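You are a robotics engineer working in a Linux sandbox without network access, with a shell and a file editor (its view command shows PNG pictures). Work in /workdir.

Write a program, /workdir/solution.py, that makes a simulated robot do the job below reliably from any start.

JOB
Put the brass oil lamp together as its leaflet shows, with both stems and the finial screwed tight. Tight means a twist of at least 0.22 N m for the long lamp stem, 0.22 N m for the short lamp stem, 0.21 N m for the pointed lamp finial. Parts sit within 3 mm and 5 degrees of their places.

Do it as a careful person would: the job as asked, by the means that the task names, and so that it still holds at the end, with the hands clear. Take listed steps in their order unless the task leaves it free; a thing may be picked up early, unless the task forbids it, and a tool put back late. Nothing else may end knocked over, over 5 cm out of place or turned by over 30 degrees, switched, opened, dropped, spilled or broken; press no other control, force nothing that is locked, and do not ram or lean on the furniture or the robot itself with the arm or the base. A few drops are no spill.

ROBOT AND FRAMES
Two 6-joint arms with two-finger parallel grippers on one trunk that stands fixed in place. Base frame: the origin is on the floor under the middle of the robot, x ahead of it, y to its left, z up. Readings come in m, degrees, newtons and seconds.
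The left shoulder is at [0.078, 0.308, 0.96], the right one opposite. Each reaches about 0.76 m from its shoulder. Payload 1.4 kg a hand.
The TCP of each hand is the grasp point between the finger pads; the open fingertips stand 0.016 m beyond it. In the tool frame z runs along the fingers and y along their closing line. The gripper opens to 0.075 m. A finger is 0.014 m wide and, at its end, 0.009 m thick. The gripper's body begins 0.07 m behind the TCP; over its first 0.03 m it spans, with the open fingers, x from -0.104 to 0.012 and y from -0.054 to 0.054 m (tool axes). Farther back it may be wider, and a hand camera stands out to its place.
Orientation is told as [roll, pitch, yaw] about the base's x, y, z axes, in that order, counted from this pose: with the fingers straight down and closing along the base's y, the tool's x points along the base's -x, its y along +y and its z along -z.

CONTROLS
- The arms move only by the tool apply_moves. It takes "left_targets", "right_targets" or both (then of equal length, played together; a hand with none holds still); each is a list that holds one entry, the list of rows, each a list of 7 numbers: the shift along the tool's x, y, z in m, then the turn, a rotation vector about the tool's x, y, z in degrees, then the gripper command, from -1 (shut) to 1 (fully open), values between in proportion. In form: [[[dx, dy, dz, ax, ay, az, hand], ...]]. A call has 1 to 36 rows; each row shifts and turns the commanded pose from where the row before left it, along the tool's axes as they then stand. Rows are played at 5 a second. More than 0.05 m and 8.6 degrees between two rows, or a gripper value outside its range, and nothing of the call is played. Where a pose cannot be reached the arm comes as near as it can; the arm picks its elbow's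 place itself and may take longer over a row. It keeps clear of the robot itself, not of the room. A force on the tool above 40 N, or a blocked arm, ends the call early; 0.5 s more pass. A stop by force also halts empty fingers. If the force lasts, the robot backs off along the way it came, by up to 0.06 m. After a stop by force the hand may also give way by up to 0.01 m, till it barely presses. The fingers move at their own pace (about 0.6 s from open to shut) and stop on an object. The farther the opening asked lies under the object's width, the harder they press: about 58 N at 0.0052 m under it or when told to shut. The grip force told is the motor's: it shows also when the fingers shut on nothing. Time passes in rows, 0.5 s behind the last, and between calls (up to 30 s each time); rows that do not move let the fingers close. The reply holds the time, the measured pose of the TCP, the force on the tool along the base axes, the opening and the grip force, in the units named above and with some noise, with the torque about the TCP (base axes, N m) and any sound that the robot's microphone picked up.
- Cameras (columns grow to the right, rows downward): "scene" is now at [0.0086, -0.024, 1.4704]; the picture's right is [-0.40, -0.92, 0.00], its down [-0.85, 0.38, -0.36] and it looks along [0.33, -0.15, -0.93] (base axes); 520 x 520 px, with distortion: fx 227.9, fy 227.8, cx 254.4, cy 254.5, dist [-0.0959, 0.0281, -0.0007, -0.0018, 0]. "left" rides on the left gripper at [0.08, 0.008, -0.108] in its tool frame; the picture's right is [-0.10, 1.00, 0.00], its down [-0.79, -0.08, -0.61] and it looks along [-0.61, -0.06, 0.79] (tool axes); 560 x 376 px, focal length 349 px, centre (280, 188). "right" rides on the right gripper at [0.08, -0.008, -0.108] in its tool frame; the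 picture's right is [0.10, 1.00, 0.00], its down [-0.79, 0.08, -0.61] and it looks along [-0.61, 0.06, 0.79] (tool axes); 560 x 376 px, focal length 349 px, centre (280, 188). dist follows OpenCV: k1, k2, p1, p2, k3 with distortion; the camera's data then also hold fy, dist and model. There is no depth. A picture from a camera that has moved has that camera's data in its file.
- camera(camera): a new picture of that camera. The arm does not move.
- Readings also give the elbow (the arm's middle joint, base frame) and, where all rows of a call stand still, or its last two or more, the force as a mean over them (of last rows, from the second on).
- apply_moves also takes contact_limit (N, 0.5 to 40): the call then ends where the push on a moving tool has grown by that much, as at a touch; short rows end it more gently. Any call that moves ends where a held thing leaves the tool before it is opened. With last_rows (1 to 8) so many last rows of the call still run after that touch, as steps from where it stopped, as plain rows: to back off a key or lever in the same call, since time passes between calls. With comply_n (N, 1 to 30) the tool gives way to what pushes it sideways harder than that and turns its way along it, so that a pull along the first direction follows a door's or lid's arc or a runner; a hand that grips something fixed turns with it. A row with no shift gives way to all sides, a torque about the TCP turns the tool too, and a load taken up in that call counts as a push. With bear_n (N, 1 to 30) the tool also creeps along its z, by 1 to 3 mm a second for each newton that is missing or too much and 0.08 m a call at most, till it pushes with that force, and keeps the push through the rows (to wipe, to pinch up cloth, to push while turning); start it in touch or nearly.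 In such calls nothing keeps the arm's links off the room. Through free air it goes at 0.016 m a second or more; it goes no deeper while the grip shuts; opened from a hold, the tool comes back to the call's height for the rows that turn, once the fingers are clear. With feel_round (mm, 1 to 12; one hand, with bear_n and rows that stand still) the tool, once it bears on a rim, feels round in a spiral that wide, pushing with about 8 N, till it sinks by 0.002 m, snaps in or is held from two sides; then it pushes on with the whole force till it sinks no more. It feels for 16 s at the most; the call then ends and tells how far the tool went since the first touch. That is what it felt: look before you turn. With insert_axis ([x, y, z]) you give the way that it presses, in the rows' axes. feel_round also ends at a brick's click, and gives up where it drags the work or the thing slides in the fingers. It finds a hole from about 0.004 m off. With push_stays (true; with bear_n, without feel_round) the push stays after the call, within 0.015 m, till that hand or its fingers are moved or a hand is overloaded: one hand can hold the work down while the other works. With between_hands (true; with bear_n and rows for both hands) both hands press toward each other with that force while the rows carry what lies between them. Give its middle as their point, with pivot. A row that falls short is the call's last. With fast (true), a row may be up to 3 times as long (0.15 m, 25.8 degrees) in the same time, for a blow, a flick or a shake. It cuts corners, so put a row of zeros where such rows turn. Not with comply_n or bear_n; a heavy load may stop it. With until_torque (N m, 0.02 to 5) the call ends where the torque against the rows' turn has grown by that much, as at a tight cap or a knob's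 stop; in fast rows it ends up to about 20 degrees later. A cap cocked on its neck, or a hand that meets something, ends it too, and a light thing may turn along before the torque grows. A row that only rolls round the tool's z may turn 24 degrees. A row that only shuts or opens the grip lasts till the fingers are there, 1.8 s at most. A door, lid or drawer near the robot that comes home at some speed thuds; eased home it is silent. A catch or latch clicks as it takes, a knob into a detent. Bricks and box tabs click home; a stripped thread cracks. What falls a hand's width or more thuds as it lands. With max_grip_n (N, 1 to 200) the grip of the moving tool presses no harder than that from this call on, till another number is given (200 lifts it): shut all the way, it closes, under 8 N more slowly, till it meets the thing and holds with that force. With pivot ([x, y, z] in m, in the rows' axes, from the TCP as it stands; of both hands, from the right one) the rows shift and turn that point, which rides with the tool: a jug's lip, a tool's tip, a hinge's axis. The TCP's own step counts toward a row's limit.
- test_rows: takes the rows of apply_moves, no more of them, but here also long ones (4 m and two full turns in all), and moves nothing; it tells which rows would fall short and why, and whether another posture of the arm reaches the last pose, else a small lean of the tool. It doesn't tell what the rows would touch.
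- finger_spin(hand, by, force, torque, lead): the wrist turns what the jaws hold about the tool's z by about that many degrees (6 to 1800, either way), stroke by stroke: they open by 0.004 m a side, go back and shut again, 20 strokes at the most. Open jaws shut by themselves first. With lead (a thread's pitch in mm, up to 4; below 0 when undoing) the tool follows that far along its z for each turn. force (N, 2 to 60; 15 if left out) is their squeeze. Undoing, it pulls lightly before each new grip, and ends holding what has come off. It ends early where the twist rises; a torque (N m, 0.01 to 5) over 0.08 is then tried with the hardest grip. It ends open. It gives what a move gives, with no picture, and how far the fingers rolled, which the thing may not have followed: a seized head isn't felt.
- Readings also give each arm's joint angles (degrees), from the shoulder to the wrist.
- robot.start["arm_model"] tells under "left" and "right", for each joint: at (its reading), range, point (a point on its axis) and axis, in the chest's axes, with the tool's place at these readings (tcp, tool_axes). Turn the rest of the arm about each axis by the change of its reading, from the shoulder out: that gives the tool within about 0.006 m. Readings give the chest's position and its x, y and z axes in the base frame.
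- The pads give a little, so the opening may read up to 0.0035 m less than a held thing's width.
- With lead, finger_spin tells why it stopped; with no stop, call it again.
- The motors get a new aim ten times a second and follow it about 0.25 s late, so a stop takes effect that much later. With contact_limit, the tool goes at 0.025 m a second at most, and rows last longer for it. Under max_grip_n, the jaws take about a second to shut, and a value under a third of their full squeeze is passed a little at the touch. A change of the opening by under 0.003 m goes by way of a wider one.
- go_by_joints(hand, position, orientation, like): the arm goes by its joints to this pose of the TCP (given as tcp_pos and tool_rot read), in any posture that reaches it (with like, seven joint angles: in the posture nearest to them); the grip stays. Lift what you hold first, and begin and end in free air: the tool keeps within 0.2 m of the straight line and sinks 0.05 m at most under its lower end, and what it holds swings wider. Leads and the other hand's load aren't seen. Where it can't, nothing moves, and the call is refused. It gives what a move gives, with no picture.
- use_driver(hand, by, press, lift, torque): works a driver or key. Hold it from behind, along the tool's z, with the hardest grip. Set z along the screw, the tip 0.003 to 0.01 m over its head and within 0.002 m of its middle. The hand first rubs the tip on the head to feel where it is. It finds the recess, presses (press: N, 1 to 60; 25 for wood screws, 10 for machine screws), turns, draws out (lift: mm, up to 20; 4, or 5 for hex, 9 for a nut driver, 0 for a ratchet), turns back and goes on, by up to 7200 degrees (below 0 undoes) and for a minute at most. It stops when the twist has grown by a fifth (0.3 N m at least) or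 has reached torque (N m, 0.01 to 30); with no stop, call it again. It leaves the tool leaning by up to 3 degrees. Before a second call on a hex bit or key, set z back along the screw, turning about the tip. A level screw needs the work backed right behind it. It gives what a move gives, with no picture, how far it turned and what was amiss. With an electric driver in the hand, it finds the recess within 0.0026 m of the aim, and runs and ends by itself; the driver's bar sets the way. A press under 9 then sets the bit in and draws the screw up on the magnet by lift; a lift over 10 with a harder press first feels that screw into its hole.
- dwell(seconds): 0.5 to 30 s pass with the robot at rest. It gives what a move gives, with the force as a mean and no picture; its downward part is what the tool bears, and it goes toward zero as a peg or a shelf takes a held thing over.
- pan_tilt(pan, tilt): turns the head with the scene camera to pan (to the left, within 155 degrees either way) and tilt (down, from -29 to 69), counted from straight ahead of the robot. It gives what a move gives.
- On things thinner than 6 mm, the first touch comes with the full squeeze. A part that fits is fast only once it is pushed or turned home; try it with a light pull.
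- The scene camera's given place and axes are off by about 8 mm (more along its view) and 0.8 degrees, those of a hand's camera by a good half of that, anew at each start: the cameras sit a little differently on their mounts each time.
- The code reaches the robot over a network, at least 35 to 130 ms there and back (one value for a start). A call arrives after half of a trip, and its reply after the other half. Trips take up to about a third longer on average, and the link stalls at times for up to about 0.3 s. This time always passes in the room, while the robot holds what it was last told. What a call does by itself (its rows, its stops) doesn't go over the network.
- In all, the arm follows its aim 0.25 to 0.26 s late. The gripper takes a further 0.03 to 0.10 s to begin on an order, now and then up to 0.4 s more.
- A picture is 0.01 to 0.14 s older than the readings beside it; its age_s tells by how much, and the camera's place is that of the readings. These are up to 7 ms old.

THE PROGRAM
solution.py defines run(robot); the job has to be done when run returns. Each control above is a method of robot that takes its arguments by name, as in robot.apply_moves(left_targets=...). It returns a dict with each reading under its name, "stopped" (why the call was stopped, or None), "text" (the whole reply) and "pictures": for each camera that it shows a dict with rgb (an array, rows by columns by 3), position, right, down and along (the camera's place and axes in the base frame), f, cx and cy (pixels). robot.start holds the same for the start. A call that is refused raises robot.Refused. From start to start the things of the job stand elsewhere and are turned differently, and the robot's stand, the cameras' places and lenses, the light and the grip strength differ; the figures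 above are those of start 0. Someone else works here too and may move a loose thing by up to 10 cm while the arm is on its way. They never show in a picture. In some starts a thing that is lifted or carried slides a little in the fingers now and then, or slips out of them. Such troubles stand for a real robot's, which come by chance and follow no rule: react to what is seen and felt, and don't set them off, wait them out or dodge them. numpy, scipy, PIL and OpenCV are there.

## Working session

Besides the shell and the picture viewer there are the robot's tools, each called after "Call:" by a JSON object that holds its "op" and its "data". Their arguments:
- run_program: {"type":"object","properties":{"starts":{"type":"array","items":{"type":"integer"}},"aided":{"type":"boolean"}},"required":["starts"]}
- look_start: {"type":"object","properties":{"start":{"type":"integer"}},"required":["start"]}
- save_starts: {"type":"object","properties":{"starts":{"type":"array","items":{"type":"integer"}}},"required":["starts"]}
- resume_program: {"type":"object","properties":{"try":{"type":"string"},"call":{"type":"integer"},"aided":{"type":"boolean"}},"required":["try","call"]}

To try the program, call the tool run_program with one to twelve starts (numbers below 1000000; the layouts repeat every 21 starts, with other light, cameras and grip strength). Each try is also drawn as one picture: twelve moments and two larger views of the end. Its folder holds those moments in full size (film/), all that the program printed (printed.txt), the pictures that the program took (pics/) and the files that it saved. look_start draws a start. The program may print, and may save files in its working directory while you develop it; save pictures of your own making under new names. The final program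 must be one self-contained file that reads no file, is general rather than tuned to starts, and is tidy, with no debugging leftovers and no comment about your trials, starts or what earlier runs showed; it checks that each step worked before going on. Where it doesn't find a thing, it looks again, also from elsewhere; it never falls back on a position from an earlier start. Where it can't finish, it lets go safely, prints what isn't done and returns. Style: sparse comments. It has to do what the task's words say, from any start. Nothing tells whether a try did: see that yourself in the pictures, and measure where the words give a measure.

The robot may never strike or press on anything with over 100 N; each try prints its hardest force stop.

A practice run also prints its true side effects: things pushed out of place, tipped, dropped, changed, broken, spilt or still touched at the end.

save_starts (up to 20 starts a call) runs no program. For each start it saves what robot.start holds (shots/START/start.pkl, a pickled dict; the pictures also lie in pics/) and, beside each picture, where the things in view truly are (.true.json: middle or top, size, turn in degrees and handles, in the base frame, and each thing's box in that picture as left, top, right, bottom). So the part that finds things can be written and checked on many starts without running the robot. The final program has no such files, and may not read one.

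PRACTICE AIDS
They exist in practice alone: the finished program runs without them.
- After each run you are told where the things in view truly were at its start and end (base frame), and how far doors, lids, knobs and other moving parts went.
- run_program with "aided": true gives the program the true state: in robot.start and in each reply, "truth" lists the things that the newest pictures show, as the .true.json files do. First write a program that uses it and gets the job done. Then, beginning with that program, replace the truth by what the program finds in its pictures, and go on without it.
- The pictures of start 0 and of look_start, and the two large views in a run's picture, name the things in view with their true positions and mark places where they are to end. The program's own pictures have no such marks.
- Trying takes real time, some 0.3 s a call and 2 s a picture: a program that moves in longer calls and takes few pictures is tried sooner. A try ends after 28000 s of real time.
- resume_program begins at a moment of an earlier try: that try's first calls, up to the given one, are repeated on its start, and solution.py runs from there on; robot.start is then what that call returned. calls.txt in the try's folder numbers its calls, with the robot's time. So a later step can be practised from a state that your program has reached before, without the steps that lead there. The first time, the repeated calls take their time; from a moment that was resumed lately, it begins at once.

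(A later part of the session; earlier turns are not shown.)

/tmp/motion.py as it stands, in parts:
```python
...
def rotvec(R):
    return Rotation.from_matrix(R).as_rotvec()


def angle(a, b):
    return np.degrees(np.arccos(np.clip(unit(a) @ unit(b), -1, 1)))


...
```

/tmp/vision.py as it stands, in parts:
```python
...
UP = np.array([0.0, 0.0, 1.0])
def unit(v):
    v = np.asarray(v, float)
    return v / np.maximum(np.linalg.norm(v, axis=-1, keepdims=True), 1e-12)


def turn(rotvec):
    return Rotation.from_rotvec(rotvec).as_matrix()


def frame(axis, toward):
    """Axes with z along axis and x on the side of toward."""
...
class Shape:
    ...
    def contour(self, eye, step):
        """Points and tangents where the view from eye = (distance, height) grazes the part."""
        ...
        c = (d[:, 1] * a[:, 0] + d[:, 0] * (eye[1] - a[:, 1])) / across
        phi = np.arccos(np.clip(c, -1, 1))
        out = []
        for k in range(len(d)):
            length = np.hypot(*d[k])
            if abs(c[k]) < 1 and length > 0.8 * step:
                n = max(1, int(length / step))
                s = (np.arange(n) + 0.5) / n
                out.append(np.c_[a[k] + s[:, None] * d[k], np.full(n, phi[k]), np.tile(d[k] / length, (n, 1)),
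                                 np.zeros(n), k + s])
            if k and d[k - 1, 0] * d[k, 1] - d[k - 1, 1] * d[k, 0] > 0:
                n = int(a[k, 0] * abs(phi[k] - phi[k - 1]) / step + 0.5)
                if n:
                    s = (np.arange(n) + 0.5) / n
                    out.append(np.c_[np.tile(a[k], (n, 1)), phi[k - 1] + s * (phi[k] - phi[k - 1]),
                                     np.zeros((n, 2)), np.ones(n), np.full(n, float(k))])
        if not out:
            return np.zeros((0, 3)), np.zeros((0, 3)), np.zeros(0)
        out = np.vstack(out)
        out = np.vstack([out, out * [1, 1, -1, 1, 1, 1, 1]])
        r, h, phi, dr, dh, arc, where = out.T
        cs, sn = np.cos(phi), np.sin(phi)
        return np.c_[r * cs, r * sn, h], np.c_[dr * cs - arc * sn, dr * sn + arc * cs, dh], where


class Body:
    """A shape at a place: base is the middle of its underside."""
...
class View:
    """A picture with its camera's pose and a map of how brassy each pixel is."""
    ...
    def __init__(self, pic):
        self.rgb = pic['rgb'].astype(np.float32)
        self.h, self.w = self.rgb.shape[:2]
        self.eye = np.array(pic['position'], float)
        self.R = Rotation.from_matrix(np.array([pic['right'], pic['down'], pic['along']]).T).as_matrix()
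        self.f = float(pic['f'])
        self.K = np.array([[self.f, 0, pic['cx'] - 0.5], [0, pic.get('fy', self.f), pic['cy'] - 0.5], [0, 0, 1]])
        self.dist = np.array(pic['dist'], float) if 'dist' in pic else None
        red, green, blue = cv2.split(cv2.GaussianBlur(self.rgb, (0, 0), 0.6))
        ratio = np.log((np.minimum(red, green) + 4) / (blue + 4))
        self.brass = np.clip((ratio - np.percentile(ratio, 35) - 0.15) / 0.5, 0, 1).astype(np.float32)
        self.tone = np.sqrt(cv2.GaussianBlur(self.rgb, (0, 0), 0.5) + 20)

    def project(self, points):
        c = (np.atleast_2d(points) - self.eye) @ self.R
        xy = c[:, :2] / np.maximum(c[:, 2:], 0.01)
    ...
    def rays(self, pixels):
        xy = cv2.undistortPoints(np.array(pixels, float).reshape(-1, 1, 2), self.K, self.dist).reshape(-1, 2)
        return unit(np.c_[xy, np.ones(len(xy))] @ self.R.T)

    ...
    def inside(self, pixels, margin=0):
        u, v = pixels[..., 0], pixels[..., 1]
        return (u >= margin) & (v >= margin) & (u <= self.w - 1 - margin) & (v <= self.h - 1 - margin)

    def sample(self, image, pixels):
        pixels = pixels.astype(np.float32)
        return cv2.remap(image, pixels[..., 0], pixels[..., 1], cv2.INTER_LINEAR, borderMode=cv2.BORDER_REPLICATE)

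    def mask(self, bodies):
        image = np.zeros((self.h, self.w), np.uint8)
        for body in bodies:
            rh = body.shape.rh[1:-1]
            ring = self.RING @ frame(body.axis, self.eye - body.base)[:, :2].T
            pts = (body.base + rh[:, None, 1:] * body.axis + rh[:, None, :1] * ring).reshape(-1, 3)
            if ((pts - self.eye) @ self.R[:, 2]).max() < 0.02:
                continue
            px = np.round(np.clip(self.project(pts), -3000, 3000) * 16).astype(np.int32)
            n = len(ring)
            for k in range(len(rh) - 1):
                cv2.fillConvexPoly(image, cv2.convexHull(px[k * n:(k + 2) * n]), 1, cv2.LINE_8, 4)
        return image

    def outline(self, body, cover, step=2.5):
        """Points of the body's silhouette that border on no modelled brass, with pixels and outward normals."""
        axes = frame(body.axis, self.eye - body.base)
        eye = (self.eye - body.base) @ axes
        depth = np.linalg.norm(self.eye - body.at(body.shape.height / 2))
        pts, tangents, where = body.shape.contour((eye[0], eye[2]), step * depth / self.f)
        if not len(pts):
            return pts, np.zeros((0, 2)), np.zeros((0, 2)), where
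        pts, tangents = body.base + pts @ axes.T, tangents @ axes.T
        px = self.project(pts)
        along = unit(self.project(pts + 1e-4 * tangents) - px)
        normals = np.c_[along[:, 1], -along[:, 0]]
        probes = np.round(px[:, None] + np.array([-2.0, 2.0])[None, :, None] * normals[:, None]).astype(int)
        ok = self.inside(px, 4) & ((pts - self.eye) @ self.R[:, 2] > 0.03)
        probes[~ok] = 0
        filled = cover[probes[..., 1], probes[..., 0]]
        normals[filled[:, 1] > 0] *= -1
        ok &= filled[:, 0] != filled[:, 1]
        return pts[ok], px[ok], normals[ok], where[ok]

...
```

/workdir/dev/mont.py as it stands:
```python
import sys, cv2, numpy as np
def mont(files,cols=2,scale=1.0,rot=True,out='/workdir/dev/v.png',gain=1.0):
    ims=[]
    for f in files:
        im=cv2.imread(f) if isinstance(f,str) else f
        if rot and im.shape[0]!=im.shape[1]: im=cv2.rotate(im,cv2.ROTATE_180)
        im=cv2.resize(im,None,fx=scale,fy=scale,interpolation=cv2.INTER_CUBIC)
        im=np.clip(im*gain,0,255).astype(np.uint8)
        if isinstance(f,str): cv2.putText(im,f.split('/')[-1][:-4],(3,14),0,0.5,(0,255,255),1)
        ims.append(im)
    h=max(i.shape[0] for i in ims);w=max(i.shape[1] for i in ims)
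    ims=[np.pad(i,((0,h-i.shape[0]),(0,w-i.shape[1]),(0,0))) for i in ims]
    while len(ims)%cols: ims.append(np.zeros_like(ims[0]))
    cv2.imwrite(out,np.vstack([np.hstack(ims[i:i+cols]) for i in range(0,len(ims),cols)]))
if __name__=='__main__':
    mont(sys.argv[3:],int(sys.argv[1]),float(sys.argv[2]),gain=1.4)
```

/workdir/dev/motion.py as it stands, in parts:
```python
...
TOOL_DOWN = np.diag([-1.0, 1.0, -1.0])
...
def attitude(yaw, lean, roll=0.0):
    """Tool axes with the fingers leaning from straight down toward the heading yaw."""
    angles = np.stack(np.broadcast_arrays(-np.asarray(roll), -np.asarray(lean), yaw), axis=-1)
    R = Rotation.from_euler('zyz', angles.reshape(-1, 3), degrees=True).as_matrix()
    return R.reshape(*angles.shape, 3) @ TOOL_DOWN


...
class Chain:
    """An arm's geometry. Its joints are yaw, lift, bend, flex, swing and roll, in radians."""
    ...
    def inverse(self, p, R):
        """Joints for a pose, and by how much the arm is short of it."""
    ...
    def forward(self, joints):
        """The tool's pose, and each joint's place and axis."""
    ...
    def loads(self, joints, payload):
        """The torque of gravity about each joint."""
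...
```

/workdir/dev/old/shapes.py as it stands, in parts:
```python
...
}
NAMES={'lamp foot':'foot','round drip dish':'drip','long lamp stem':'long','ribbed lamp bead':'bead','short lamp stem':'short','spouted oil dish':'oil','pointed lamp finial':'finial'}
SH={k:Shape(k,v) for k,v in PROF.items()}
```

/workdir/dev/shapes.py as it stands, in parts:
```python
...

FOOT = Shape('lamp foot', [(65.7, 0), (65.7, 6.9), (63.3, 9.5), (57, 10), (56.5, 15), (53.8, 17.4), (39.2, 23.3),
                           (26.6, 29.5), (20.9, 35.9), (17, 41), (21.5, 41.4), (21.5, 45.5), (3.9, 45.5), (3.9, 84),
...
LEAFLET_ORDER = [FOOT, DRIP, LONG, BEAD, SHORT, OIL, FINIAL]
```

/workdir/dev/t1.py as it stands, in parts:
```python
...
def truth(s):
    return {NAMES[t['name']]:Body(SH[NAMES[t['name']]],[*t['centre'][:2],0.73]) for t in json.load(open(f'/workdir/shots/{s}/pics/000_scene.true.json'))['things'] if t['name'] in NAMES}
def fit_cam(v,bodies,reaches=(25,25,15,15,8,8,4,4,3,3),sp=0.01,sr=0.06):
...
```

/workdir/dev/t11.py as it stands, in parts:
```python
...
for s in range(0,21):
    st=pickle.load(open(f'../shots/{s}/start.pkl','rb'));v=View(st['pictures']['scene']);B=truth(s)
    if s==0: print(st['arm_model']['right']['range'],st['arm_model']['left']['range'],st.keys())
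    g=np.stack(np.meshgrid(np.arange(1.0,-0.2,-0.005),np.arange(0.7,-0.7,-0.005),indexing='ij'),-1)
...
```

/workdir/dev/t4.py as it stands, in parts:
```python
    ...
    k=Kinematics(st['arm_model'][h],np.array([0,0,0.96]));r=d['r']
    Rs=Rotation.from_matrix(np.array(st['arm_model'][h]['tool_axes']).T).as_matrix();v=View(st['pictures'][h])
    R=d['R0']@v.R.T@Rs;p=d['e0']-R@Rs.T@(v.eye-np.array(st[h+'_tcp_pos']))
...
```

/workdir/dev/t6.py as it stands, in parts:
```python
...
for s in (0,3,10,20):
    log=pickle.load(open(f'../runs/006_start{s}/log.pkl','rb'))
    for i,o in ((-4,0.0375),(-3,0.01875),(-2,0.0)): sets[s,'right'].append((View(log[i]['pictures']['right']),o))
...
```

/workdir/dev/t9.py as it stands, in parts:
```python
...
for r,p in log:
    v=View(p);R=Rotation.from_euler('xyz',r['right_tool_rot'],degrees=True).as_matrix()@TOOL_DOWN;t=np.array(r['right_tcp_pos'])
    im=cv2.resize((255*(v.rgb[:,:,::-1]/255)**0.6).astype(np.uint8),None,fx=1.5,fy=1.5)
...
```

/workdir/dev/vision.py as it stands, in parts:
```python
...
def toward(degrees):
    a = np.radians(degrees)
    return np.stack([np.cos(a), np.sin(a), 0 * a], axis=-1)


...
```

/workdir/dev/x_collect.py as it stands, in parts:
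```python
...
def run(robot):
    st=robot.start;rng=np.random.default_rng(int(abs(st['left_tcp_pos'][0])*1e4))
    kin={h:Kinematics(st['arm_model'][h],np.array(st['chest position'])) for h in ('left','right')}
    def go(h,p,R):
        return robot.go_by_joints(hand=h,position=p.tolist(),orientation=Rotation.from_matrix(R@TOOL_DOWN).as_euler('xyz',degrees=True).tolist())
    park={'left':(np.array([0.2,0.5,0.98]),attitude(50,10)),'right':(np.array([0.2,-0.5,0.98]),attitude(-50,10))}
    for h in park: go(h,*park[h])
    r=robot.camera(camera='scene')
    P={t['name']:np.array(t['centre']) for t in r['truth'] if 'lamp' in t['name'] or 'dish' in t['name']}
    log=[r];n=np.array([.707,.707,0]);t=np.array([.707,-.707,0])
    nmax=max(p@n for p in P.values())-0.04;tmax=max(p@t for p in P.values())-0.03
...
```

```bash
cd /workdir/dev; python3 - <<'E'
t=open('vision.py').read()
i=t.index('    def outline(self, body, cover, step=2.5):')
t=t[:i]+'''    def spout_turn(self, body, axes):
        """Five times the angle at which the dish's first spout points."""
        a = np.arange(120) * np.pi / 60
        ring = np.c_[np.cos(a), np.sin(a)] @ axes[:, :2].T * (body.shape.spouts - 0.005)
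        px = self.project(body.at(0.0165) + ring)
        brass = self.sample(self.brass, px[None])[0] * self.inside(px)
        return np.angle(np.sum((brass - np.convolve(np.tile(brass, 3), np.ones(24) / 24, 'same')[120:240])
                               * np.exp(5j * a)))

    def outline(self, body, cover, step=2.5):
        """Points of the body's silhouette that border on no modelled brass, with pixels and outward normals."""
        axes = frame(body.axis, self.eye - body.base)
        eye = (self.eye - body.base) @ axes
        depth = np.linalg.norm(self.eye - body.at(body.shape.middle))
        pts, tangents = body.shape.contour((eye[0], eye[2]), step * depth / self.f)
        if body.shape.spouts and len(pts):
            spout = np.cos(5 * np.arctan2(pts[:, 1], pts[:, 0]) - self.spout_turn(body, axes)) > 0.1
            keep = ~spout | (np.hypot(pts[:, 0], pts[:, 1]) < 0.033)
            pts, tangents = pts[keep], tangents[keep]
        if not len(pts):
            return pts, np.zeros((0, 2)), np.zeros((0, 2))
        pts, tangents = body.base + pts @ axes.T, tangents @ axes.T
        px = self.project(pts)
        along = unit(self.project(pts + 1e-4 * tangents) - px)
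        normals = np.c_[along[:, 1], -along[:, 0]]
        probes = np.round(px[:, None] + np.array([-2.0, 2.0])[None, :, None] * normals[:, None]).astype(int)
        ok = self.inside(px, 4) & ((pts - self.eye) @ self.R[:, 2] > 0.03)
        probes[~ok] = 0
        filled = cover[probes[..., 1], probes[..., 0]]
        normals[filled[:, 1] > 0] *= -1
        ok &= filled[:, 0] != filled[:, 1]
        hidden = self.hidden[probes[..., 1], probes[..., 0]]
        ok &= (hidden < 2).all(axis=1)
        if self.jaws is not None:
            middle, across, half = self.jaws
            ok &= (hidden < 1).all(axis=1) | (np.abs((pts - middle) @ across) < half - 0.002)
        return pts[ok], px[ok], normals[ok]

    def edges(self, px, normals, reach, dark=False):
        """Offsets along the normals to the nearest border of brass or of a dark thing, and whether there is one."""
        s = np.arange(-reach - 2.5, reach + 2.6, 0.5)
        line = px[:, None] + s[None, :, None] * normals[:, None]
        side = np.c_[normals[:, 1], -normals[:, 0]][:, None] * 0.8
        tone = sum(self.sample(self.tone, line + k * side) for k in (-1, 0, 1)) / 3
        change = tone[:, 5:-3] - tone[:, 3:-5]
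        if dark:
            slope = change.sum(axis=2)
            score = (slope * (slope > 0.6))[:, 1:-1]
        else:
            slope = np.linalg.norm(change, axis=2)
            brass = self.sample(self.brass, line)
            drop = brass[:, :-10] - brass[:, 10:]
            score = np.sqrt(slope[:, 1:-1]) * drop * (drop > 0.25) * (1 - brass[:, 10:])
        s = s[5:-5]
        score *= (slope[:, 1:-1] >= slope[:, :-2]) & (slope[:, 1:-1] >= slope[:, 2:]) & self.inside(line[:, 5:-5], 2)
        score /= 1 + (s / reach) ** 2
        best = score.argmax(axis=1)
        rows = np.arange(len(px))
        left, mid, right = (slope[rows, best + k] for k in range(3))
        shift = 0.25 * (left - right) / np.minimum(left - 2 * mid + right, -1e-6)
        return s[best] + np.clip(shift, -0.25, 0.25) + (0 if dark else 0.3), score[rows, best] > 0.1

    def slopes(self, pts, px, normals):
        """How far each point moves along its normal, in pixels, for a twist about the origin."""
        ray = self.rays(px)
        m = unit(np.cross(ray, self.rays(px + np.c_[normals[:, 1], -normals[:, 0]])))
        m /= (np.sum(m * self.rays(px + normals), axis=1) * np.linalg.norm(pts - self.eye, axis=1))[:, None]
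        return np.c_[m, np.cross(pts, m)]

    def best_shift(self, px, normals, reach):
        """The shift in the picture that lays an outline best round brass."""
        step = max(1.5, reach / 14)
        grid = np.arange(-reach, reach + 0.1, step / 1.5)
        shifts = np.stack(np.meshgrid(grid, grid), axis=-1).reshape(-1, 1, 2)
        some = slice(None, None, len(px) // 200 + 1)
        brass = cv2.GaussianBlur(self.brass, (0, 0), step / 2)
        within, beyond = (self.sample(brass, px[some] + k * step * normals[some] + shifts) for k in (-1, 1))
        score = np.mean(within * (1 - beyond), axis=1) - 0.05 * np.sum(shifts[:, 0] ** 2, axis=1) / reach ** 2
        return shifts[score.argmax(), 0]
'''
t=t.replace('''                out.append(np.c_[a[k] + s[:, None] * d[k], np.full(n, phi[k]), np.tile(d[k] / length, (n, 1)),
                                 np.zeros(n), k + s])''','''                out.append(np.c_[a[k] + s[:, None] * d[k], np.full(n, phi[k]), np.tile([*d[k] / length, 0], (n, 1))])''')
t=t.replace('''                    out.append(np.c_[np.tile(a[k], (n, 1)), phi[k - 1] + s * (phi[k] - phi[k - 1]),
                                     np.zeros((n, 2)), np.ones(n), np.full(n, float(k))])''','''                    out.append(np.c_[np.tile(a[k], (n, 1)), phi[k - 1] + s * (phi[k] - phi[k - 1]),
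                                     np.tile([0, 0, 1], (n, 1))])''')
t=t.replace("return np.zeros((0, 3)), np.zeros((0, 3)), np.zeros(0)","return np.zeros((0, 3)), np.zeros((0, 3))")
t=t.replace("out * [1, 1, -1, 1, 1, 1, 1]","out * [1, 1, -1, 1, 1, 1]").replace("dr, dh, arc, where = out.T","dr, dh, arc = out.T").replace("dr * sn + arc * cs, dh], where","dr * sn + arc * cs, dh]")
t=t.replace('''        self.tone = np.sqrt(cv2.GaussianBlur(self.rgb, (0, 0), 0.5) + 20)
''','''        self.tone = np.sqrt(cv2.GaussianBlur(self.rgb, (0, 0), 0.5) + 20)
        self.hidden = np.zeros((self.h, self.w), np.uint8)
        self.jaws = None
''')
t=t.replace('''            if ((pts - self.eye) @ self.R[:, 2]).max() < 0.02:
                continue
            px = np.round(np.clip(self.project(pts), -3000, 3000) * 16).astype(np.int32)
            n = len(ring)
            for k in range(len(rh) - 1):
                cv2.fillConvexPoly(image, cv2.convexHull(px[k * n:(k + 2) * n]), 1, cv2.LINE_8, 4)
''','''            ahead = (pts - self.eye) @ self.R[:, 2] > 0.02
            px = np.round(np.clip(self.project(pts), -3000, 3000) * 16).astype(np.int32)
            for k in range(len(rh) - 1):
                pair = slice(k * len(ring), (k + 2) * len(ring))
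                if ahead[pair].any():
                    cv2.fillConvexPoly(image, cv2.convexHull(px[pair][ahead[pair]]), 1, cv2.LINE_8, 4)
''')
open('vision.py','w').write(t)
E
cat > track.py <<'E'
from motion import *

# The edge of one finger as its hand's camera sees it, from the outer base round the tip; y counts from the pad.
FINGER = np.array([(9.6, 27.1, -69.5), (7.7, 6.6, -15.3), (6.7, 2.3, 13.2), (5.3, 0, 13.5), (-7.3, 0, 13),
                   (-44, 0, -40.7)]) / 1000
FINGER_BALLS = np.array([(3, 2.5, 11, 3.5), (-4, 2.5, 11, 3.5), (3, 3.5, 3, 4), (-7, 3.5, 3, 4), (2, 4.5, -7, 5),
                         (-12, 4.5, -7, 5), (1, 6, -18, 6), (-18, 6, -18, 6), (0, 9, -31, 9), (-26, 8, -31, 8),
                         (-2, 12, -48, 12), (-40, 11, -48, 11), (-2, 15, -63, 12), (-70, 12, -62, 12)]) / 1000
BODY_BALLS = np.array([(x, y, -80, 18) for x in (-88, -48, -5) for y in (-38, 0, 38)]
                      + [(-44, 0, z, 32) for z in (-115, -150, -185)]
                      + [(x, 0, -108, 10) for x in (10, 32, 54)]) / 1000
CAMERA_BALL = 0.019


class Estimate:
    """All that is uncertain, with its covariance."""

    def __init__(self):
        self.x, self.P = np.zeros(0), np.zeros((0, 0))

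    def add(self, sigma):
        slot = np.arange(len(sigma)) + len(self.x)
        self.x, self.P = np.r_[self.x, np.zeros(len(slot))], np.pad(self.P, (0, len(slot)))
        self.reset(slot, sigma)
        return slot

    def reset(self, slot, sigma):
        self.x[slot] = self.P[slot] = self.P[:, slot] = 0
        self.loosen(slot, sigma)

    def loosen(self, slot, sigma):
        self.P[slot, slot] += np.square(sigma)

    def step(self, prior, info, J, r, weight, scale):
        """Moves x so that the residuals r + J dx shrink, sparing outliers; returns the new information."""
        dx = np.zeros(len(self.x))
        for spread in (4, 2, 1, 1):
            w = weight / (1 + ((r + J @ dx) / (spread * scale)) ** 2)
            H = J.T @ (J * w[:, None]) + info
            dx = np.linalg.solve(H, -J.T @ (w * r) - info @ (self.x - prior))
        self.x = self.x + dx
        return H


def twists(point, axes):
    """Twists about the origin for shifts along the axes and turns about them through the point."""
    return np.block([[axes, np.cross(point, axes.T).T], [np.zeros((3, 3)), axes]])


class Frame:
    """An uncertain pose that rides on a parent."""

    def __init__(self, estimate):
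        self.estimate, self.slot = estimate, estimate.add(np.ones(6))
        self.parent, self.origin, self.axes = None, np.zeros(3), np.eye(3)

    def carrier(self):
        if self.parent is None:
            return np.zeros(3), np.eye(3), np.zeros((6, len(self.estimate.x)))
        return self.parent.state()

    def attach(self, parent, p, R, shift, tilt):
        self.parent = parent
        at, axes, _ = self.carrier()
        self.origin, self.axes = (p - at) @ axes, axes.T @ R
        self.estimate.reset(self.slot, np.r_[np.ones(3) * shift, np.ones(3) * np.radians(tilt)])

    def state(self):
        """Place, axes, and the twist that each number of the estimate gives them."""
        p, R, T = self.carrier()
        x = self.estimate.x[self.slot]
        p, R = p + R @ (self.origin + self.axes @ x[:3]), R @ self.axes
        T[:, self.slot] = twists(p, R)
        return p, R @ turn(x[3:]), T


class Part(Frame):
    def __init__(self, estimate, shape):
        super().__init__(estimate)
        self.shape, self.known, self.mounted = shape, False, False

    def put(self, parent, base, axis, shift, tilt):
        self.attach(parent, base, frame(unit(axis), toward(0)), shift, tilt)
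        self.known = True

    def loosen(self, shift, tilt=0.0):
        self.estimate.loosen(self.slot, np.r_[np.ones(3) * shift, np.ones(3) * np.radians(tilt)])

    def body(self):
        p, R, _ = self.state()
        return Body(self.shape, p, R[:, 2])


class Limb:
    """An arm as it truly stands: its readings corrected for joint offsets, sag and the place of its stand."""

    SAG = np.radians([0, 0.03, 0.15, 0.22, 0.28, 0])

    def __init__(self, start, name, estimate):
        self.name, self.estimate = name, estimate
        model = start['arm_model'][name]
        self.chain = Chain(model, np.array(start['chest position']))
        self.offsets = estimate.add(np.radians([1.0, 1.0, 1.3, 2.5, 2.5, 3.5]))
        self.play = estimate.add(np.ones(6))
        self.sag = estimate.add(np.radians([0.001, 0.03, 0.06, 0.12, 0.15, 0.001]))
        self.stand = estimate.add([0.008, 0.006, 0.005, 0.008, 0.016, 0.0002])
        self.payload = 0.0
        self.note(start)
        view = View(start['pictures'][name])
        axes = Rotation.from_matrix(np.array(model['tool_axes']).T).as_matrix()
        self.mount = (view.eye - start[name + '_tcp_pos']) @ axes, axes.T @ view.R
        self.camera = Frame(estimate)
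        p, R = self.pose()
        self.camera.attach(self, p + R @ self.mount[0], R @ self.mount[1], 0.005, 0.45)

    def note(self, reply):
        self.reading = {key[len(self.name) + 1:]: np.array(value, float) for key, value in reply.items()
                        if key.startswith(self.name + '_')}
        self.opening = float(self.reading['opening'])
        R = Rotation.from_euler('xyz', self.reading['tool_rot'], degrees=True).as_matrix() @ TOOL_DOWN
        self.joints = self.chain.inverse(self.reading['tcp_pos'], R)[0]

    def note_view(self, view):
        R = view.R @ self.mount[1].T
        self.joints = self.chain.inverse(view.eye - R @ self.mount[0], R)[0]
        self.estimate.reset(self.play, np.radians([0.08, 0.06, 0.08, 0.1, 0.1, 0.1]))

    def errors(self, joints):
        x = self.estimate.x
        return x[self.offsets] + x[self.play] + (self.SAG + x[self.sag]) * self.chain.loads(joints, self.payload)

    def truly(self, joints):
        """The true pose of the tool and the joints' places and axes, at these readings."""
        p, R, points, axes = self.chain.forward(joints + self.errors(joints))
        x, base = self.estimate.x[self.stand], self.chain.base
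        tilt = turn(x[3:])
        return (p - base) @ tilt.T + base + x[:3], tilt @ R, (points - base) @ tilt.T + base + x[:3], axes @ tilt.T

    def pose(self):
        return self.truly(self.joints)[:2]

    def solve(self, p, R):
        """The readings at which the tool truly has this pose, and their least distance in degrees from a limit."""
        x, base = self.estimate.x[self.stand], self.chain.base
        tilt = turn(x[3:])
        joints, short = self.chain.inverse((p - base - x[:3]) @ tilt + base, tilt.T @ R)
        joints = joints - self.errors(joints - self.errors(joints))
        slack = np.degrees(np.minimum(joints - self.chain.low, self.chain.high - joints)).min(axis=-1)
        return joints, np.minimum(slack, np.minimum(-1000 * short, np.degrees(joints[..., 2]) - 10))

    def state(self):
        p, R, points, axes = self.truly(self.joints)
        T = np.zeros((6, len(self.estimate.x)))
        T[:, self.offsets] = T[:, self.play] = np.c_[np.cross(points, axes), axes].T
        T[:, self.sag] = T[:, self.offsets] * self.chain.loads(self.joints, self.payload)
        T[:, self.stand] = twists(self.chain.base, np.eye(3))
        return p, R, T

    def balls(self, joints, opening):
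        """Centres and radii of balls that fill the fingers, the gripper and the arm."""
        p, R, points, _ = self.truly(joints)
        finger = FINGER_BALLS + [0, opening / 2, 0, 0]
        eye = self.mount[0] + self.mount[1] @ (self.estimate.x[self.camera.slot[:3]] - [0, 0, 0.004])
        tool = np.vstack([finger, finger * [1, -1, 1, 1], BODY_BALLS, [*eye, CAMERA_BALL]])
        shoulder, elbow, knuckle, wrist = np.moveaxis(points[..., 1:5, :], -2, 0)
        motor = wrist + 0.065 * np.cross(unit(wrist - knuckle), np.cross(UP, unit((wrist - shoulder) * [1, 1, 0])))
        links = np.stack([motor] + [knuckle + s * (elbow - knuckle) for s in np.linspace(0, 1, 6)]
                         + [elbow + s * (shoulder - elbow) for s in (0.25, 0.5)], axis=-2)
        centres = np.concatenate([p[..., None, :] + tool[:, :3] @ np.swapaxes(R, -1, -2), links], axis=-2)
        return centres, np.r_[tool[:, 3], [0.04] * 6, [0.05] * 3]

    def fingers(self):
        p, R = self.pose()
        return [p + ((FINGER + [0, self.opening / 2, 0]) * [1, side, 1]) @ R.T for side in (-1, 1)]
E
cat > finder.py <<'E'
from track import *


class Sight:
    """Finds the parts in pictures and keeps the estimate in line with what the cameras show."""

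    def __init__(self, robot, estimate, arms):
        self.robot, self.estimate, self.arms = robot, estimate, arms
        self.parts = [Part(estimate, shape) for shape in LEAFLET_ORDER]
        self.head = Frame(estimate)
        self.head.attach(None, np.zeros(3), np.eye(3), [0.006, 0.006, 0.01], 0.8)
        self.table = 0.73

    def take(self, name):
        picture = self.robot.camera(camera=name)['pictures'][name]
        return self.prepare(View(picture), name)

    def prepare(self, view, name):
        """Puts the view at its estimated pose and marks what the arms hide."""
        if name in self.arms:
            self.arms[name].note_view(view)
            view.camera = self.arms[name].camera
        else:
            self.head.origin, self.head.axes = view.eye, view.R
            view.camera = self.head
        view.eye, view.R, _ = view.camera.state()
        for arm in self.arms.values():
            if arm.name == name:
                for finger in arm.fingers():
                    px = view.project(np.vstack([finger, 2 * finger[5] - finger[4], 1.5 * finger[0] - finger[1] / 2]))
                    cv2.fillPoly(view.hidden, [np.round(px).astype(np.int32)], 1)
                view.hidden[:] = cv2.dilate(view.hidden, np.ones((7, 7), np.uint8))
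                view.hidden[-25:] = 2
        for arm in self.arms.values():
            if arm.name != name:
                centres, radii = arm.balls(arm.joints, arm.opening)
                depths = (centres - view.eye) @ view.R[:, 2]
                for px, radius, depth in zip(view.project(centres), radii, depths):
                    if depth > 0.05 and view.inside(px, -200):
                        cv2.circle(view.hidden, (int(px[0]), int(px[1])), int(view.f * (radius + 0.006) / depth), 2, -1)
        return view

    def outlines(self, view, parts):
        """For each part in view: its outline's pixels and normals, and how they move with the estimate."""
        view.eye, view.R, moves = view.camera.state()
        arm = view.camera.parent
        if arm:
            p, R = arm.pose()
            view.jaws = p, R[:, 1], arm.opening / 2
        states = {part: part.state() for part in parts}
        bodies = {part: Body(part.shape, p, R[:, 2]) for part, (p, R, _) in states.items()}
        cover = view.mask(bodies.values())
        found = {}
        for part in parts:
            pts, px, normals = view.outline(bodies[part], cover)
            if len(pts) >= 6:
                found[part] = px, normals, view.slopes(pts, px, normals) @ (states[part][2] - moves)
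        return found

    def spread(self, J):
        return np.sqrt(np.max(np.sum((J @ self.estimate.P) * J, axis=1)))

    def fit(self, view, parts):
        """Fits the estimate to the parts' edges; returns each part's share of fitting edge, and the information."""
        estimate = self.estimate
        prior, info = estimate.x.copy(), np.linalg.inv(estimate.P)
        found = self.outlines(view, parts)
        if not found:
            return {}, info
        spread = {part: self.spread(J) for part, (_, _, J) in found.items()}
        if min(spread.values()) > 6:
            px, normals, J = (np.vstack(column) for column in zip(*found.values()))
            shift = view.best_shift(px, normals, min(3 * np.median(list(spread.values())), 75))
            estimate.step(prior, info, J, -normals @ shift, np.full(len(J), 2 / len(J)), 100)
            found = self.outlines(view, parts)
        if max(spread.values()) > 2.5 and found:
            rows = []
            for part, (px, normals, J) in found.items():
                reach = np.clip(3 * spread.get(part, 0), 2, 18 if min(spread.values()) > 6 else 40)
                rows.append((J, -normals @ view.best_shift(px, normals, reach), np.full(len(J), min(0.05, 2 / len(J)))))
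            estimate.step(prior, info, *(np.concatenate(column) for column in zip(*rows)), 3)
        support, H = {}, info
        for reach in (8, 6, 4, 3, 2.5) if max(spread.values()) > 2.5 else (5, 3, 2.5):
            rows, support = [], {}
            for part, (px, normals, J) in self.outlines(view, parts).items():
                offset, ok = view.edges(px, normals, reach)
                weight = min(1, 30 / len(px)) * (4.5 / reach) ** 2
                rows.append((J[ok], -offset[ok], np.full(ok.sum(), weight)))
                support[part] = np.mean(ok & (np.abs(offset) < 1.3)), len(px)
            if rows:
                H = estimate.step(prior, info, *(np.concatenate(column) for column in zip(*rows)), reach / 4)
        return support, H

    def match(self, view):
        """Updates the estimate from a view; returns the parts that are seen in their places, and those that are not."""
        estimate = self.estimate
        prior, parts, missed = estimate.x.copy(), [part for part in self.parts if part.known], []
        while True:
            support, H = self.fit(view, parts)
            view.support = support
            bad = [part for part, (share, n) in support.items() if share < 0.4]
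            if not bad:
                break
            worst = min(bad, key=lambda part: support[part][0])
            if support[worst][1] >= 16:
                missed.append(worst)
            parts.remove(worst)
            estimate.x = prior.copy()
        P = np.linalg.inv(H)
        estimate.P = (P + P.T) / 2
        view.eye, view.R, _ = view.camera.state()
        return [part for part, (share, n) in support.items() if n >= 16], missed

    def fit_fingers(self, view):
        """Finds how a hand's camera sits on its mount, from the outline of the open fingers."""
        estimate, arm = self.estimate, view.camera.parent
        pts, normals = [], []
        for side, finger in zip((1, -1), arm.fingers()):
            px = view.project(finger)
            for k, n in enumerate((24, 16, 2, 6, 24)):
                pts += list(finger[k] + (np.arange(n)[:, None] + 1) / (n + 1) * (finger[k + 1] - finger[k]))
                normals += [side * unit(px[k + 1] - px[k])[::-1] * [1, -1]] * n
        pts, normals = np.array(pts), np.array(normals)
        prior, info, slot = estimate.x.copy(), np.linalg.inv(estimate.P), view.camera.slot
        grid = np.stack(np.meshgrid(*[np.arange(-n, n + 1, n / 10) / 1000 for n in (16, 16, 20)]), -1).reshape(-1, 3)
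        px = view.project((pts - (grid @ view.R.T)[:, None]).reshape(-1, 3)).reshape(len(grid), -1, 2)
        light = cv2.GaussianBlur(view.tone.sum(axis=2), (0, 0), 2)
        contrast = view.sample(light, px + 2 * normals) - view.sample(light, px - 2 * normals)
        estimate.x[slot[:3]] += grid[np.clip(contrast, -2, 2).sum(axis=1).argmax()]
        for reach in (8, 6, 4, 3, 2, 2):
            view.eye, view.R, moves = view.camera.state()
            px = view.project(pts)
            offset, ok = view.edges(px, normals, reach, dark=True)
            J = view.slopes(pts, px, normals) @ (arm.state()[2] - moves)
            H = estimate.step(prior, info, J[ok], -offset[ok], np.full(ok.sum(), 1.6 / reach ** 2), reach / 4)
        view.share = np.mean(ok & (np.abs(offset) < 1))
        if view.share < 0.55:
            estimate.x = prior
            return False
        estimate.P = np.linalg.inv(H)
        return True
E
cat > u1.py <<'E'
import pickle,json,time,sys
from finder import *
from mont import mont
np.set_printoptions(precision=2,suppress=True,linewidth=190)
NAMES={'lamp foot':0,'round drip dish':1,'long lamp stem':2,'ribbed lamp bead':3,'short lamp stem':4,'spouted oil dish':5,'pointed lamp finial':6}
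def truth(s):
    return {NAMES[t['name']]:np.array([*t['centre'][:2],0.73]) for t in json.load(open(f'/workdir/shots/{s}/pics/000_scene.true.json'))['things'] if t['name'] in NAMES}
def draw(S,v,scale=1,gain=1.4):
    im=cv2.resize(np.clip(v.rgb[:,:,::-1]*gain+(v.hidden>0)[...,None]*[25,0,0],0,255).astype(np.uint8),None,fx=scale,fy=scale,interpolation=cv2.INTER_CUBIC)
    for part,(px,n,J) in S.outlines(v,[p for p in S.parts if p.known]).items():
        off,ok=v.edges(px,n,3)
        for p,o,k in zip(px,off,ok):
            q=np.round((p+0.5)*scale-0.5).astype(int)
            cv2.circle(im,tuple(map(int,q)),int(scale>=2),(0,255,0) if k and abs(o)<0.8 else ((255,255,0) if k else (0,0,255)),-1)
    return im
def setup(s):
    st=pickle.load(open(f'/workdir/shots/{s}/start.pkl','rb'));E=Estimate();arms={h:Limb(st,h,E) for h in ('left','right')}
    return st,E,arms,Sight(None,E,arms)
if __name__=='__main__':
  for s in (0,3,10,20):
    st,E,arms,S=setup(s);T=truth(s);rng=np.random.default_rng(s)
    log=pickle.load(open(f'../runs/006_start{s}/log.pkl','rb'))
    for h in arms:
        v=S.prepare(View(st['pictures'][h]),h);ok=S.fit_fingers(v);print(s,h,ok,round(v.share,2),arms[h].mount[1]@E.x[arms[h].camera.slot[:3]]*1000)
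        arms[h].joints=arms[h].chain.inverse(np.array([0.2,0.5*(1 if h=='left' else -1),0.98]),attitude(50*(1 if h=='left' else -1),10))[0]
    park=arms['right'].joints
    for k,p in enumerate(S.parts): p.put(None,T[k]+rng.normal(0,0.004,3)*[1,1,0],UP,[0.015,0.015,1e-4],0.03)
    t=time.time();ims=[]
    for i,r in enumerate(log[:49]):
        h,pic=list(r['pictures'].items())[0]
        if i==25: arms['right'].joints=park
        v=S.prepare(View(pic),h);e0,R0=v.eye,v.R
        seen,missed=S.match(v)
        if i<5 or missed or i in(24,25,26,48): print(i,h,((v.eye-e0)*1000).round(1),np.degrees(rotvec(v.R@R0.T)),{p.shape.name[:4]:(round(float(a),2),n) for p,(a,n) in v.support.items()},[p.shape.name for p in missed])
        if missed or i<2: ims.append(draw(S,v))
    print(time.time()-t,np.array([p.body().base-T[k] for k,p in enumerate(S.parts)])[:,:2].T*1000)
    mont(ims[:9],3,1.0,out=f'v{s}.png')
E
python3 u1.py
```

```text
0 left True 0.9 [-4.06 -2.33  8.65]
0 right True 0.83 [-2.13 -3.1  -2.33]
0 scene [  8.9  -3.9 -16.6] [-0.16  0.24 -0.28] {'lamp': (0.98, 59), 'drip': (1.0, 80), 'long': (0.88, 32), 'bead': (1.0, 18), 'shor': (1.0, 27), 'oil ': (0.97, 30), 'fini': (0.95, 21)} []
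1 right [-0.4  5.6  1.2] [-0.16 -0.49 -2.08] {'lamp': (0.94, 241), 'drip': (0.99, 146), 'long': (1.0, 101), 'bead': (1.0, 33), 'shor': (1.0, 39), 'oil ': (0.76, 67), 'fini': (0.99, 90)} []
2 right [ 0.7 -0.   0.2] [ 0.28 -0.13 -0.23] {'lamp': (0.99, 94), 'drip': (0.8, 88), 'oil ': (0.88, 66), 'fini': (0.98, 93)} []
3 right [-0.1  0.2 -0.4] [-0.01  0.1  -0.05] {'lamp': (0.98, 114), 'drip': (0.92, 85), 'bead': (0.96, 56), 'oil ': (0.91, 57), 'fini': (0.9, 70)} []
4 right [ 0.2 -0.8 -1.7] [-0.19 -0.52 -0.03] {'lamp': (0.95, 118), 'drip': (0.83, 70), 'long': (0.98, 131), 'bead': (0.98, 44), 'shor': (0.71, 106), 'oil ': (0.84, 62), 'fini': (1.0, 36)} []
24 right [-0.4  0.  -0.5] [-0.13  0.02  0.09] {'lamp': (0.94, 211), 'drip': (0.99, 102), 'long': (1.0, 14), 'bead': (0.98, 60), 'oil ': (0.79, 58), 'fini': (1.0, 27)} []
25 left [-5.8 -2.4 -2.8] [-2.59 -2.36 -0.51] {'lamp': (0.91, 227), 'drip': (0.93, 161), 'long': (0.97, 142), 'bead': (0.96, 27), 'shor': (1.0, 43), 'fini': (1.0, 34)} []
26 left [ 2.3 -1.7  3.2] [-0.37 -0.36 -0.27] {'lamp': (0.93, 133), 'drip': (0.96, 73), 'long': (0.98, 148), 'bead': (1.0, 36), 'shor': (0.97, 108), 'oil ': (0.7, 44)} []
46 left [-0.1  0.  -0.1] [-0.04  0.09  0.04] {'lamp': (0.61, 198), 'drip': (0.84, 136), 'long': (0.55, 138), 'bead': (1.0, 25), 'oil ': (0.85, 53), 'fini': (0.98, 41)} ['short stem']
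48 left [-0.5 -0.6  0.5] [ 0.03 -0.05 -0.21] {'lamp': (1.0, 89), 'drip': (0.93, 58), 'oil ': (0.75, 59), 'fini': (0.95, 80)} []
7.362735986709595 [[ 0.19 -1.59  0.3  -0.18  0.37  1.78 -1.49]
 [-0.43 -1.79 -0.42 -1.47  0.57  0.53 -0.75]]
3 left True 0.88 [ 2.2   0.59 -3.98]
3 right True 0.81 [ 4.39 -0.22 -1.94]
0 scene [ 6.5 -0.9 -1.3] [-1.07 -0.1  -0.14] {'lamp': (0.99, 70), 'drip': (1.0, 101), 'long': (0.95, 38), 'bead': (0.88, 24), 'shor': (0.97, 34), 'oil ': (0.97, 35), 'fini': (0.96, 23)} []
1 right [ 8.9  0.3 -0.9] [ 0.45 -1.33  3.38] {'lamp': (0.8, 88), 'drip': (0.98, 61), 'long': (0.96, 112), 'bead': (1.0, 51), 'shor': (0.96, 79), 'fini': (0.97, 60)} []
2 right [1.  0.7 1.7] [ 0.58 -0.19  0.01] {'lamp': (0.91, 154), 'drip': (0.96, 211), 'long': (0.97, 113), 'bead': (0.95, 41), 'shor': (0.92, 93), 'fini': (0.99, 78)} []
3 right [ 0.1  0.2 -0.2] [0.03 0.07 0.1 ] {'lamp': (0.98, 46), 'long': (0.99, 124), 'bead': (0.91, 11), 'shor': (0.99, 67), 'fini': (1.0, 58)} []
4 right [ 0.2 -0.8 -0.2] [ 0.01  0.09 -0.11] {'lamp': (1.0, 37), 'drip': (0.96, 100), 'long': (0.97, 126), 'bead': (0.97, 60), 'shor': (0.95, 100), 'fini': (1.0, 64)} []
24 right [0.1 0.  0.2] [-0.01 -0.06  0.  ] {'lamp': (0.95, 154), 'drip': (0.85, 119), 'long': (1.0, 97), 'bead': (1.0, 72), 'shor': (0.98, 137), 'fini': (1.0, 73)} []
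25 left [ 0.9 -6.5  4.7] [-5.3  -0.43  3.46] {'lamp': (0.94, 131), 'drip': (0.92, 84), 'bead': (0.96, 70), 'shor': (0.92, 100), 'fini': (1.0, 34)} []
26 left [ 0.8 -0.5  1.9] [-0.39 -0.41 -0.06] {'lamp': (0.92, 172), 'drip': (0.93, 112), 'long': (0.98, 163), 'bead': (0.91, 64), 'shor': (0.96, 116), 'oil ': (0.64, 53), 'fini': (1.0, 36)} []
43 left [ 0.2 -0.1  0.1] [ 0.   -0.02 -0.1 ] {'lamp': (0.94, 132), 'long': (0.99, 140), 'bead': (0.96, 68), 'shor': (0.96, 25)} ['oil dish']
48 left [-0.1 -0.5 -0.1] [-0.11 -0.14 -0.11] {'lamp': (1.0, 30), 'long': (0.92, 145), 'bead': (0.97, 66), 'shor': (0.96, 112)} []
7.06203293800354 [[  1.43   1.89   2.52   3.29   2.59   0.8    2.54]
 [ -5.74  -7.14  -3.75  -4.87  -5.14 -10.42  -6.61]]
10 left True 0.83 [-2.01 -1.62  6.45]
10 right True 0.9 [ 1.58 -4.57 -7.83]
0 scene [ 3.6 -1.9 -3.3] [-0.07  0.43 -0.23] {'lamp': (1.0, 64), 'drip': (1.0, 88), 'long': (0.91, 32), 'bead': (1.0, 22), 'shor': (0.88, 26), 'oil ': (0.97, 32), 'fini': (1.0, 21)} []
1 right [ 6.  -0.1  2.1] [-2.31 -1.17  2.19] {'lamp': (0.97, 180), 'drip': (0.96, 131), 'long': (0.97, 101), 'bead': (0.96, 25), 'shor': (1.0, 40), 'fini': (1.0, 64)} []
2 right [ 1.3 -1.9  1.2] [ 0.21 -0.1  -0.08] {'lamp': (1.0, 108), 'drip': (0.9, 146), 'long': (0.96, 105), 'bead': (1.0, 28), 'oil ': (0.93, 55)} []
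3 right [ 0.5 -0.3 -0.4] [-0.    0.09 -0.  ] {'lamp': (0.98, 171), 'drip': (0.96, 196), 'long': (1.0, 23), 'shor': (1.0, 39), 'fini': (1.0, 76)} []
4 right [-0.1  1.3  0.1] [ 0.37 -0.01  0.12] {'lamp': (0.99, 171), 'drip': (0.93, 163), 'long': (1.0, 134), 'oil ': (0.86, 59)} []
24 right [ 0.2  0.2 -0.8] [ 0.   -0.11 -0.1 ] {'lamp': (0.95, 218), 'drip': (0.96, 204), 'long': (1.0, 11), 'bead': (1.0, 23), 'shor': (0.92, 26), 'oil ': (0.76, 33), 'fini': (0.75, 12)} []
25 left [ 2.8 13.6 -6.2] [ 4.73  0.27 -5.93] {'lamp': (0.96, 135), 'drip': (0.96, 26), 'long': (1.0, 51), 'bead': (0.99, 76), 'shor': (0.99, 113), 'oil ': (0.83, 29), 'fini': (0.98, 86)} []
26 left [-2.4  1.6  1.8] [-0.64 -0.23  0.13] {'lamp': (0.93, 168), 'drip': (0.96, 188), 'long': (0.98, 62), 'bead': (1.0, 66), 'shor': (0.97, 40), 'oil ': (0.92, 24), 'fini': (0.95, 66)} []
48 left [0.4 0.3 0.1] [-0.   -0.    0.07] {'lamp': (0.94, 274), 'drip': (0.97, 198), 'long': (0.98, 45), 'bead': (0.89, 19), 'shor': (1.0, 42), 'oil ': (0.91, 64), 'fini': (0.95, 62)} []
7.716452360153198 [[-4.4  -4.88 -4.03 -4.22 -5.12 -7.37 -4.76]
 [ 0.45  1.13  0.82 -0.13  0.09  4.61 -0.28]]
20 left True 0.85 [-4.24  1.76  2.16]
20 right True 0.87 [13.86  0.4  -8.77]
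0 scene [  7.5  -5.2 -16.1] [ 0.03  1.16 -0.28] {'lamp': (0.99, 68), 'drip': (0.98, 98), 'long': (0.94, 34), 'bead': (0.96, 24), 'shor': (0.84, 32), 'oil ': (0.97, 35), 'fini': (1.0, 22)} []
1 right [ 0.   3.3 -0.6] [ 0.78 -0.96 -0.65] {'shor': (0.99, 69), 'fini': (0.95, 80)} []
2 right [-2.4  0.1 -1.5] [ 0.33 -0.41  0.08] {'lamp': (0.9, 94), 'drip': (0.95, 206), 'long': (0.98, 62), 'shor': (1.0, 89), 'oil ': (1.0, 11), 'fini': (1.0, 6)} []
3 right [0.6 1.4 1.4] [0.01 0.15 0.37] {'lamp': (0.96, 130), 'drip': (0.92, 59), 'bead': (0.99, 80), 'shor': (0.97, 58), 'fini': (1.0, 68)} []
4 right [-0.4  0.4 -0.4] [-0.04  0.02  0.22] {'lamp': (1.0, 23), 'long': (1.0, 44), 'bead': (0.99, 69), 'shor': (1.0, 102), 'fini': (1.0, 69)} []
24 right [ 0.7 -0.  -0.1] [ 0.05 -0.13 -0.09] {'lamp': (1.0, 95), 'drip': (0.89, 123), 'long': (1.0, 93), 'shor': (1.0, 55), 'oil ': (0.98, 56)} []
25 left [-5.6 -4.9  0.7] [-1.51 -2.37  2.18] {'lamp': (0.98, 171), 'drip': (0.88, 83), 'bead': (1.0, 74), 'shor': (1.0, 33), 'oil ': (0.95, 63), 'fini': (0.98, 48)} []
26 left [ 0.5  2.  -0.4] [-0.26 -0.06 -0.25] {'lamp': (0.88, 110), 'drip': (0.91, 171), 'long': (0.94, 123), 'shor': (1.0, 109), 'oil ': (0.74, 19)} []
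48 left [-0.5 -0.2  0.2] [-0.02  0.02 -0.19] {'lamp': (0.98, 111), 'drip': (0.94, 50), 'long': (1.0, 85), 'bead': (0.99, 78), 'shor': (0.99, 98), 'oil ': (0.95, 38)} []
8.20439100265503 [[ 0.8  -1.09  0.27  1.11  0.86 -4.51  2.46]
 [ 0.15 -1.3  -1.14 -0.81 -1.01  2.89 -1.75]]
```

```bash
cd /workdir/dev; python3 - <<'E'
import cv2,numpy as np
a=cv2.imread('v0.png');b=cv2.imread('v3.png')
cv2.imwrite('v.png',np.vstack([a[:376,560:],b[:376,560:]]))
E
```

```text
(no output)
```

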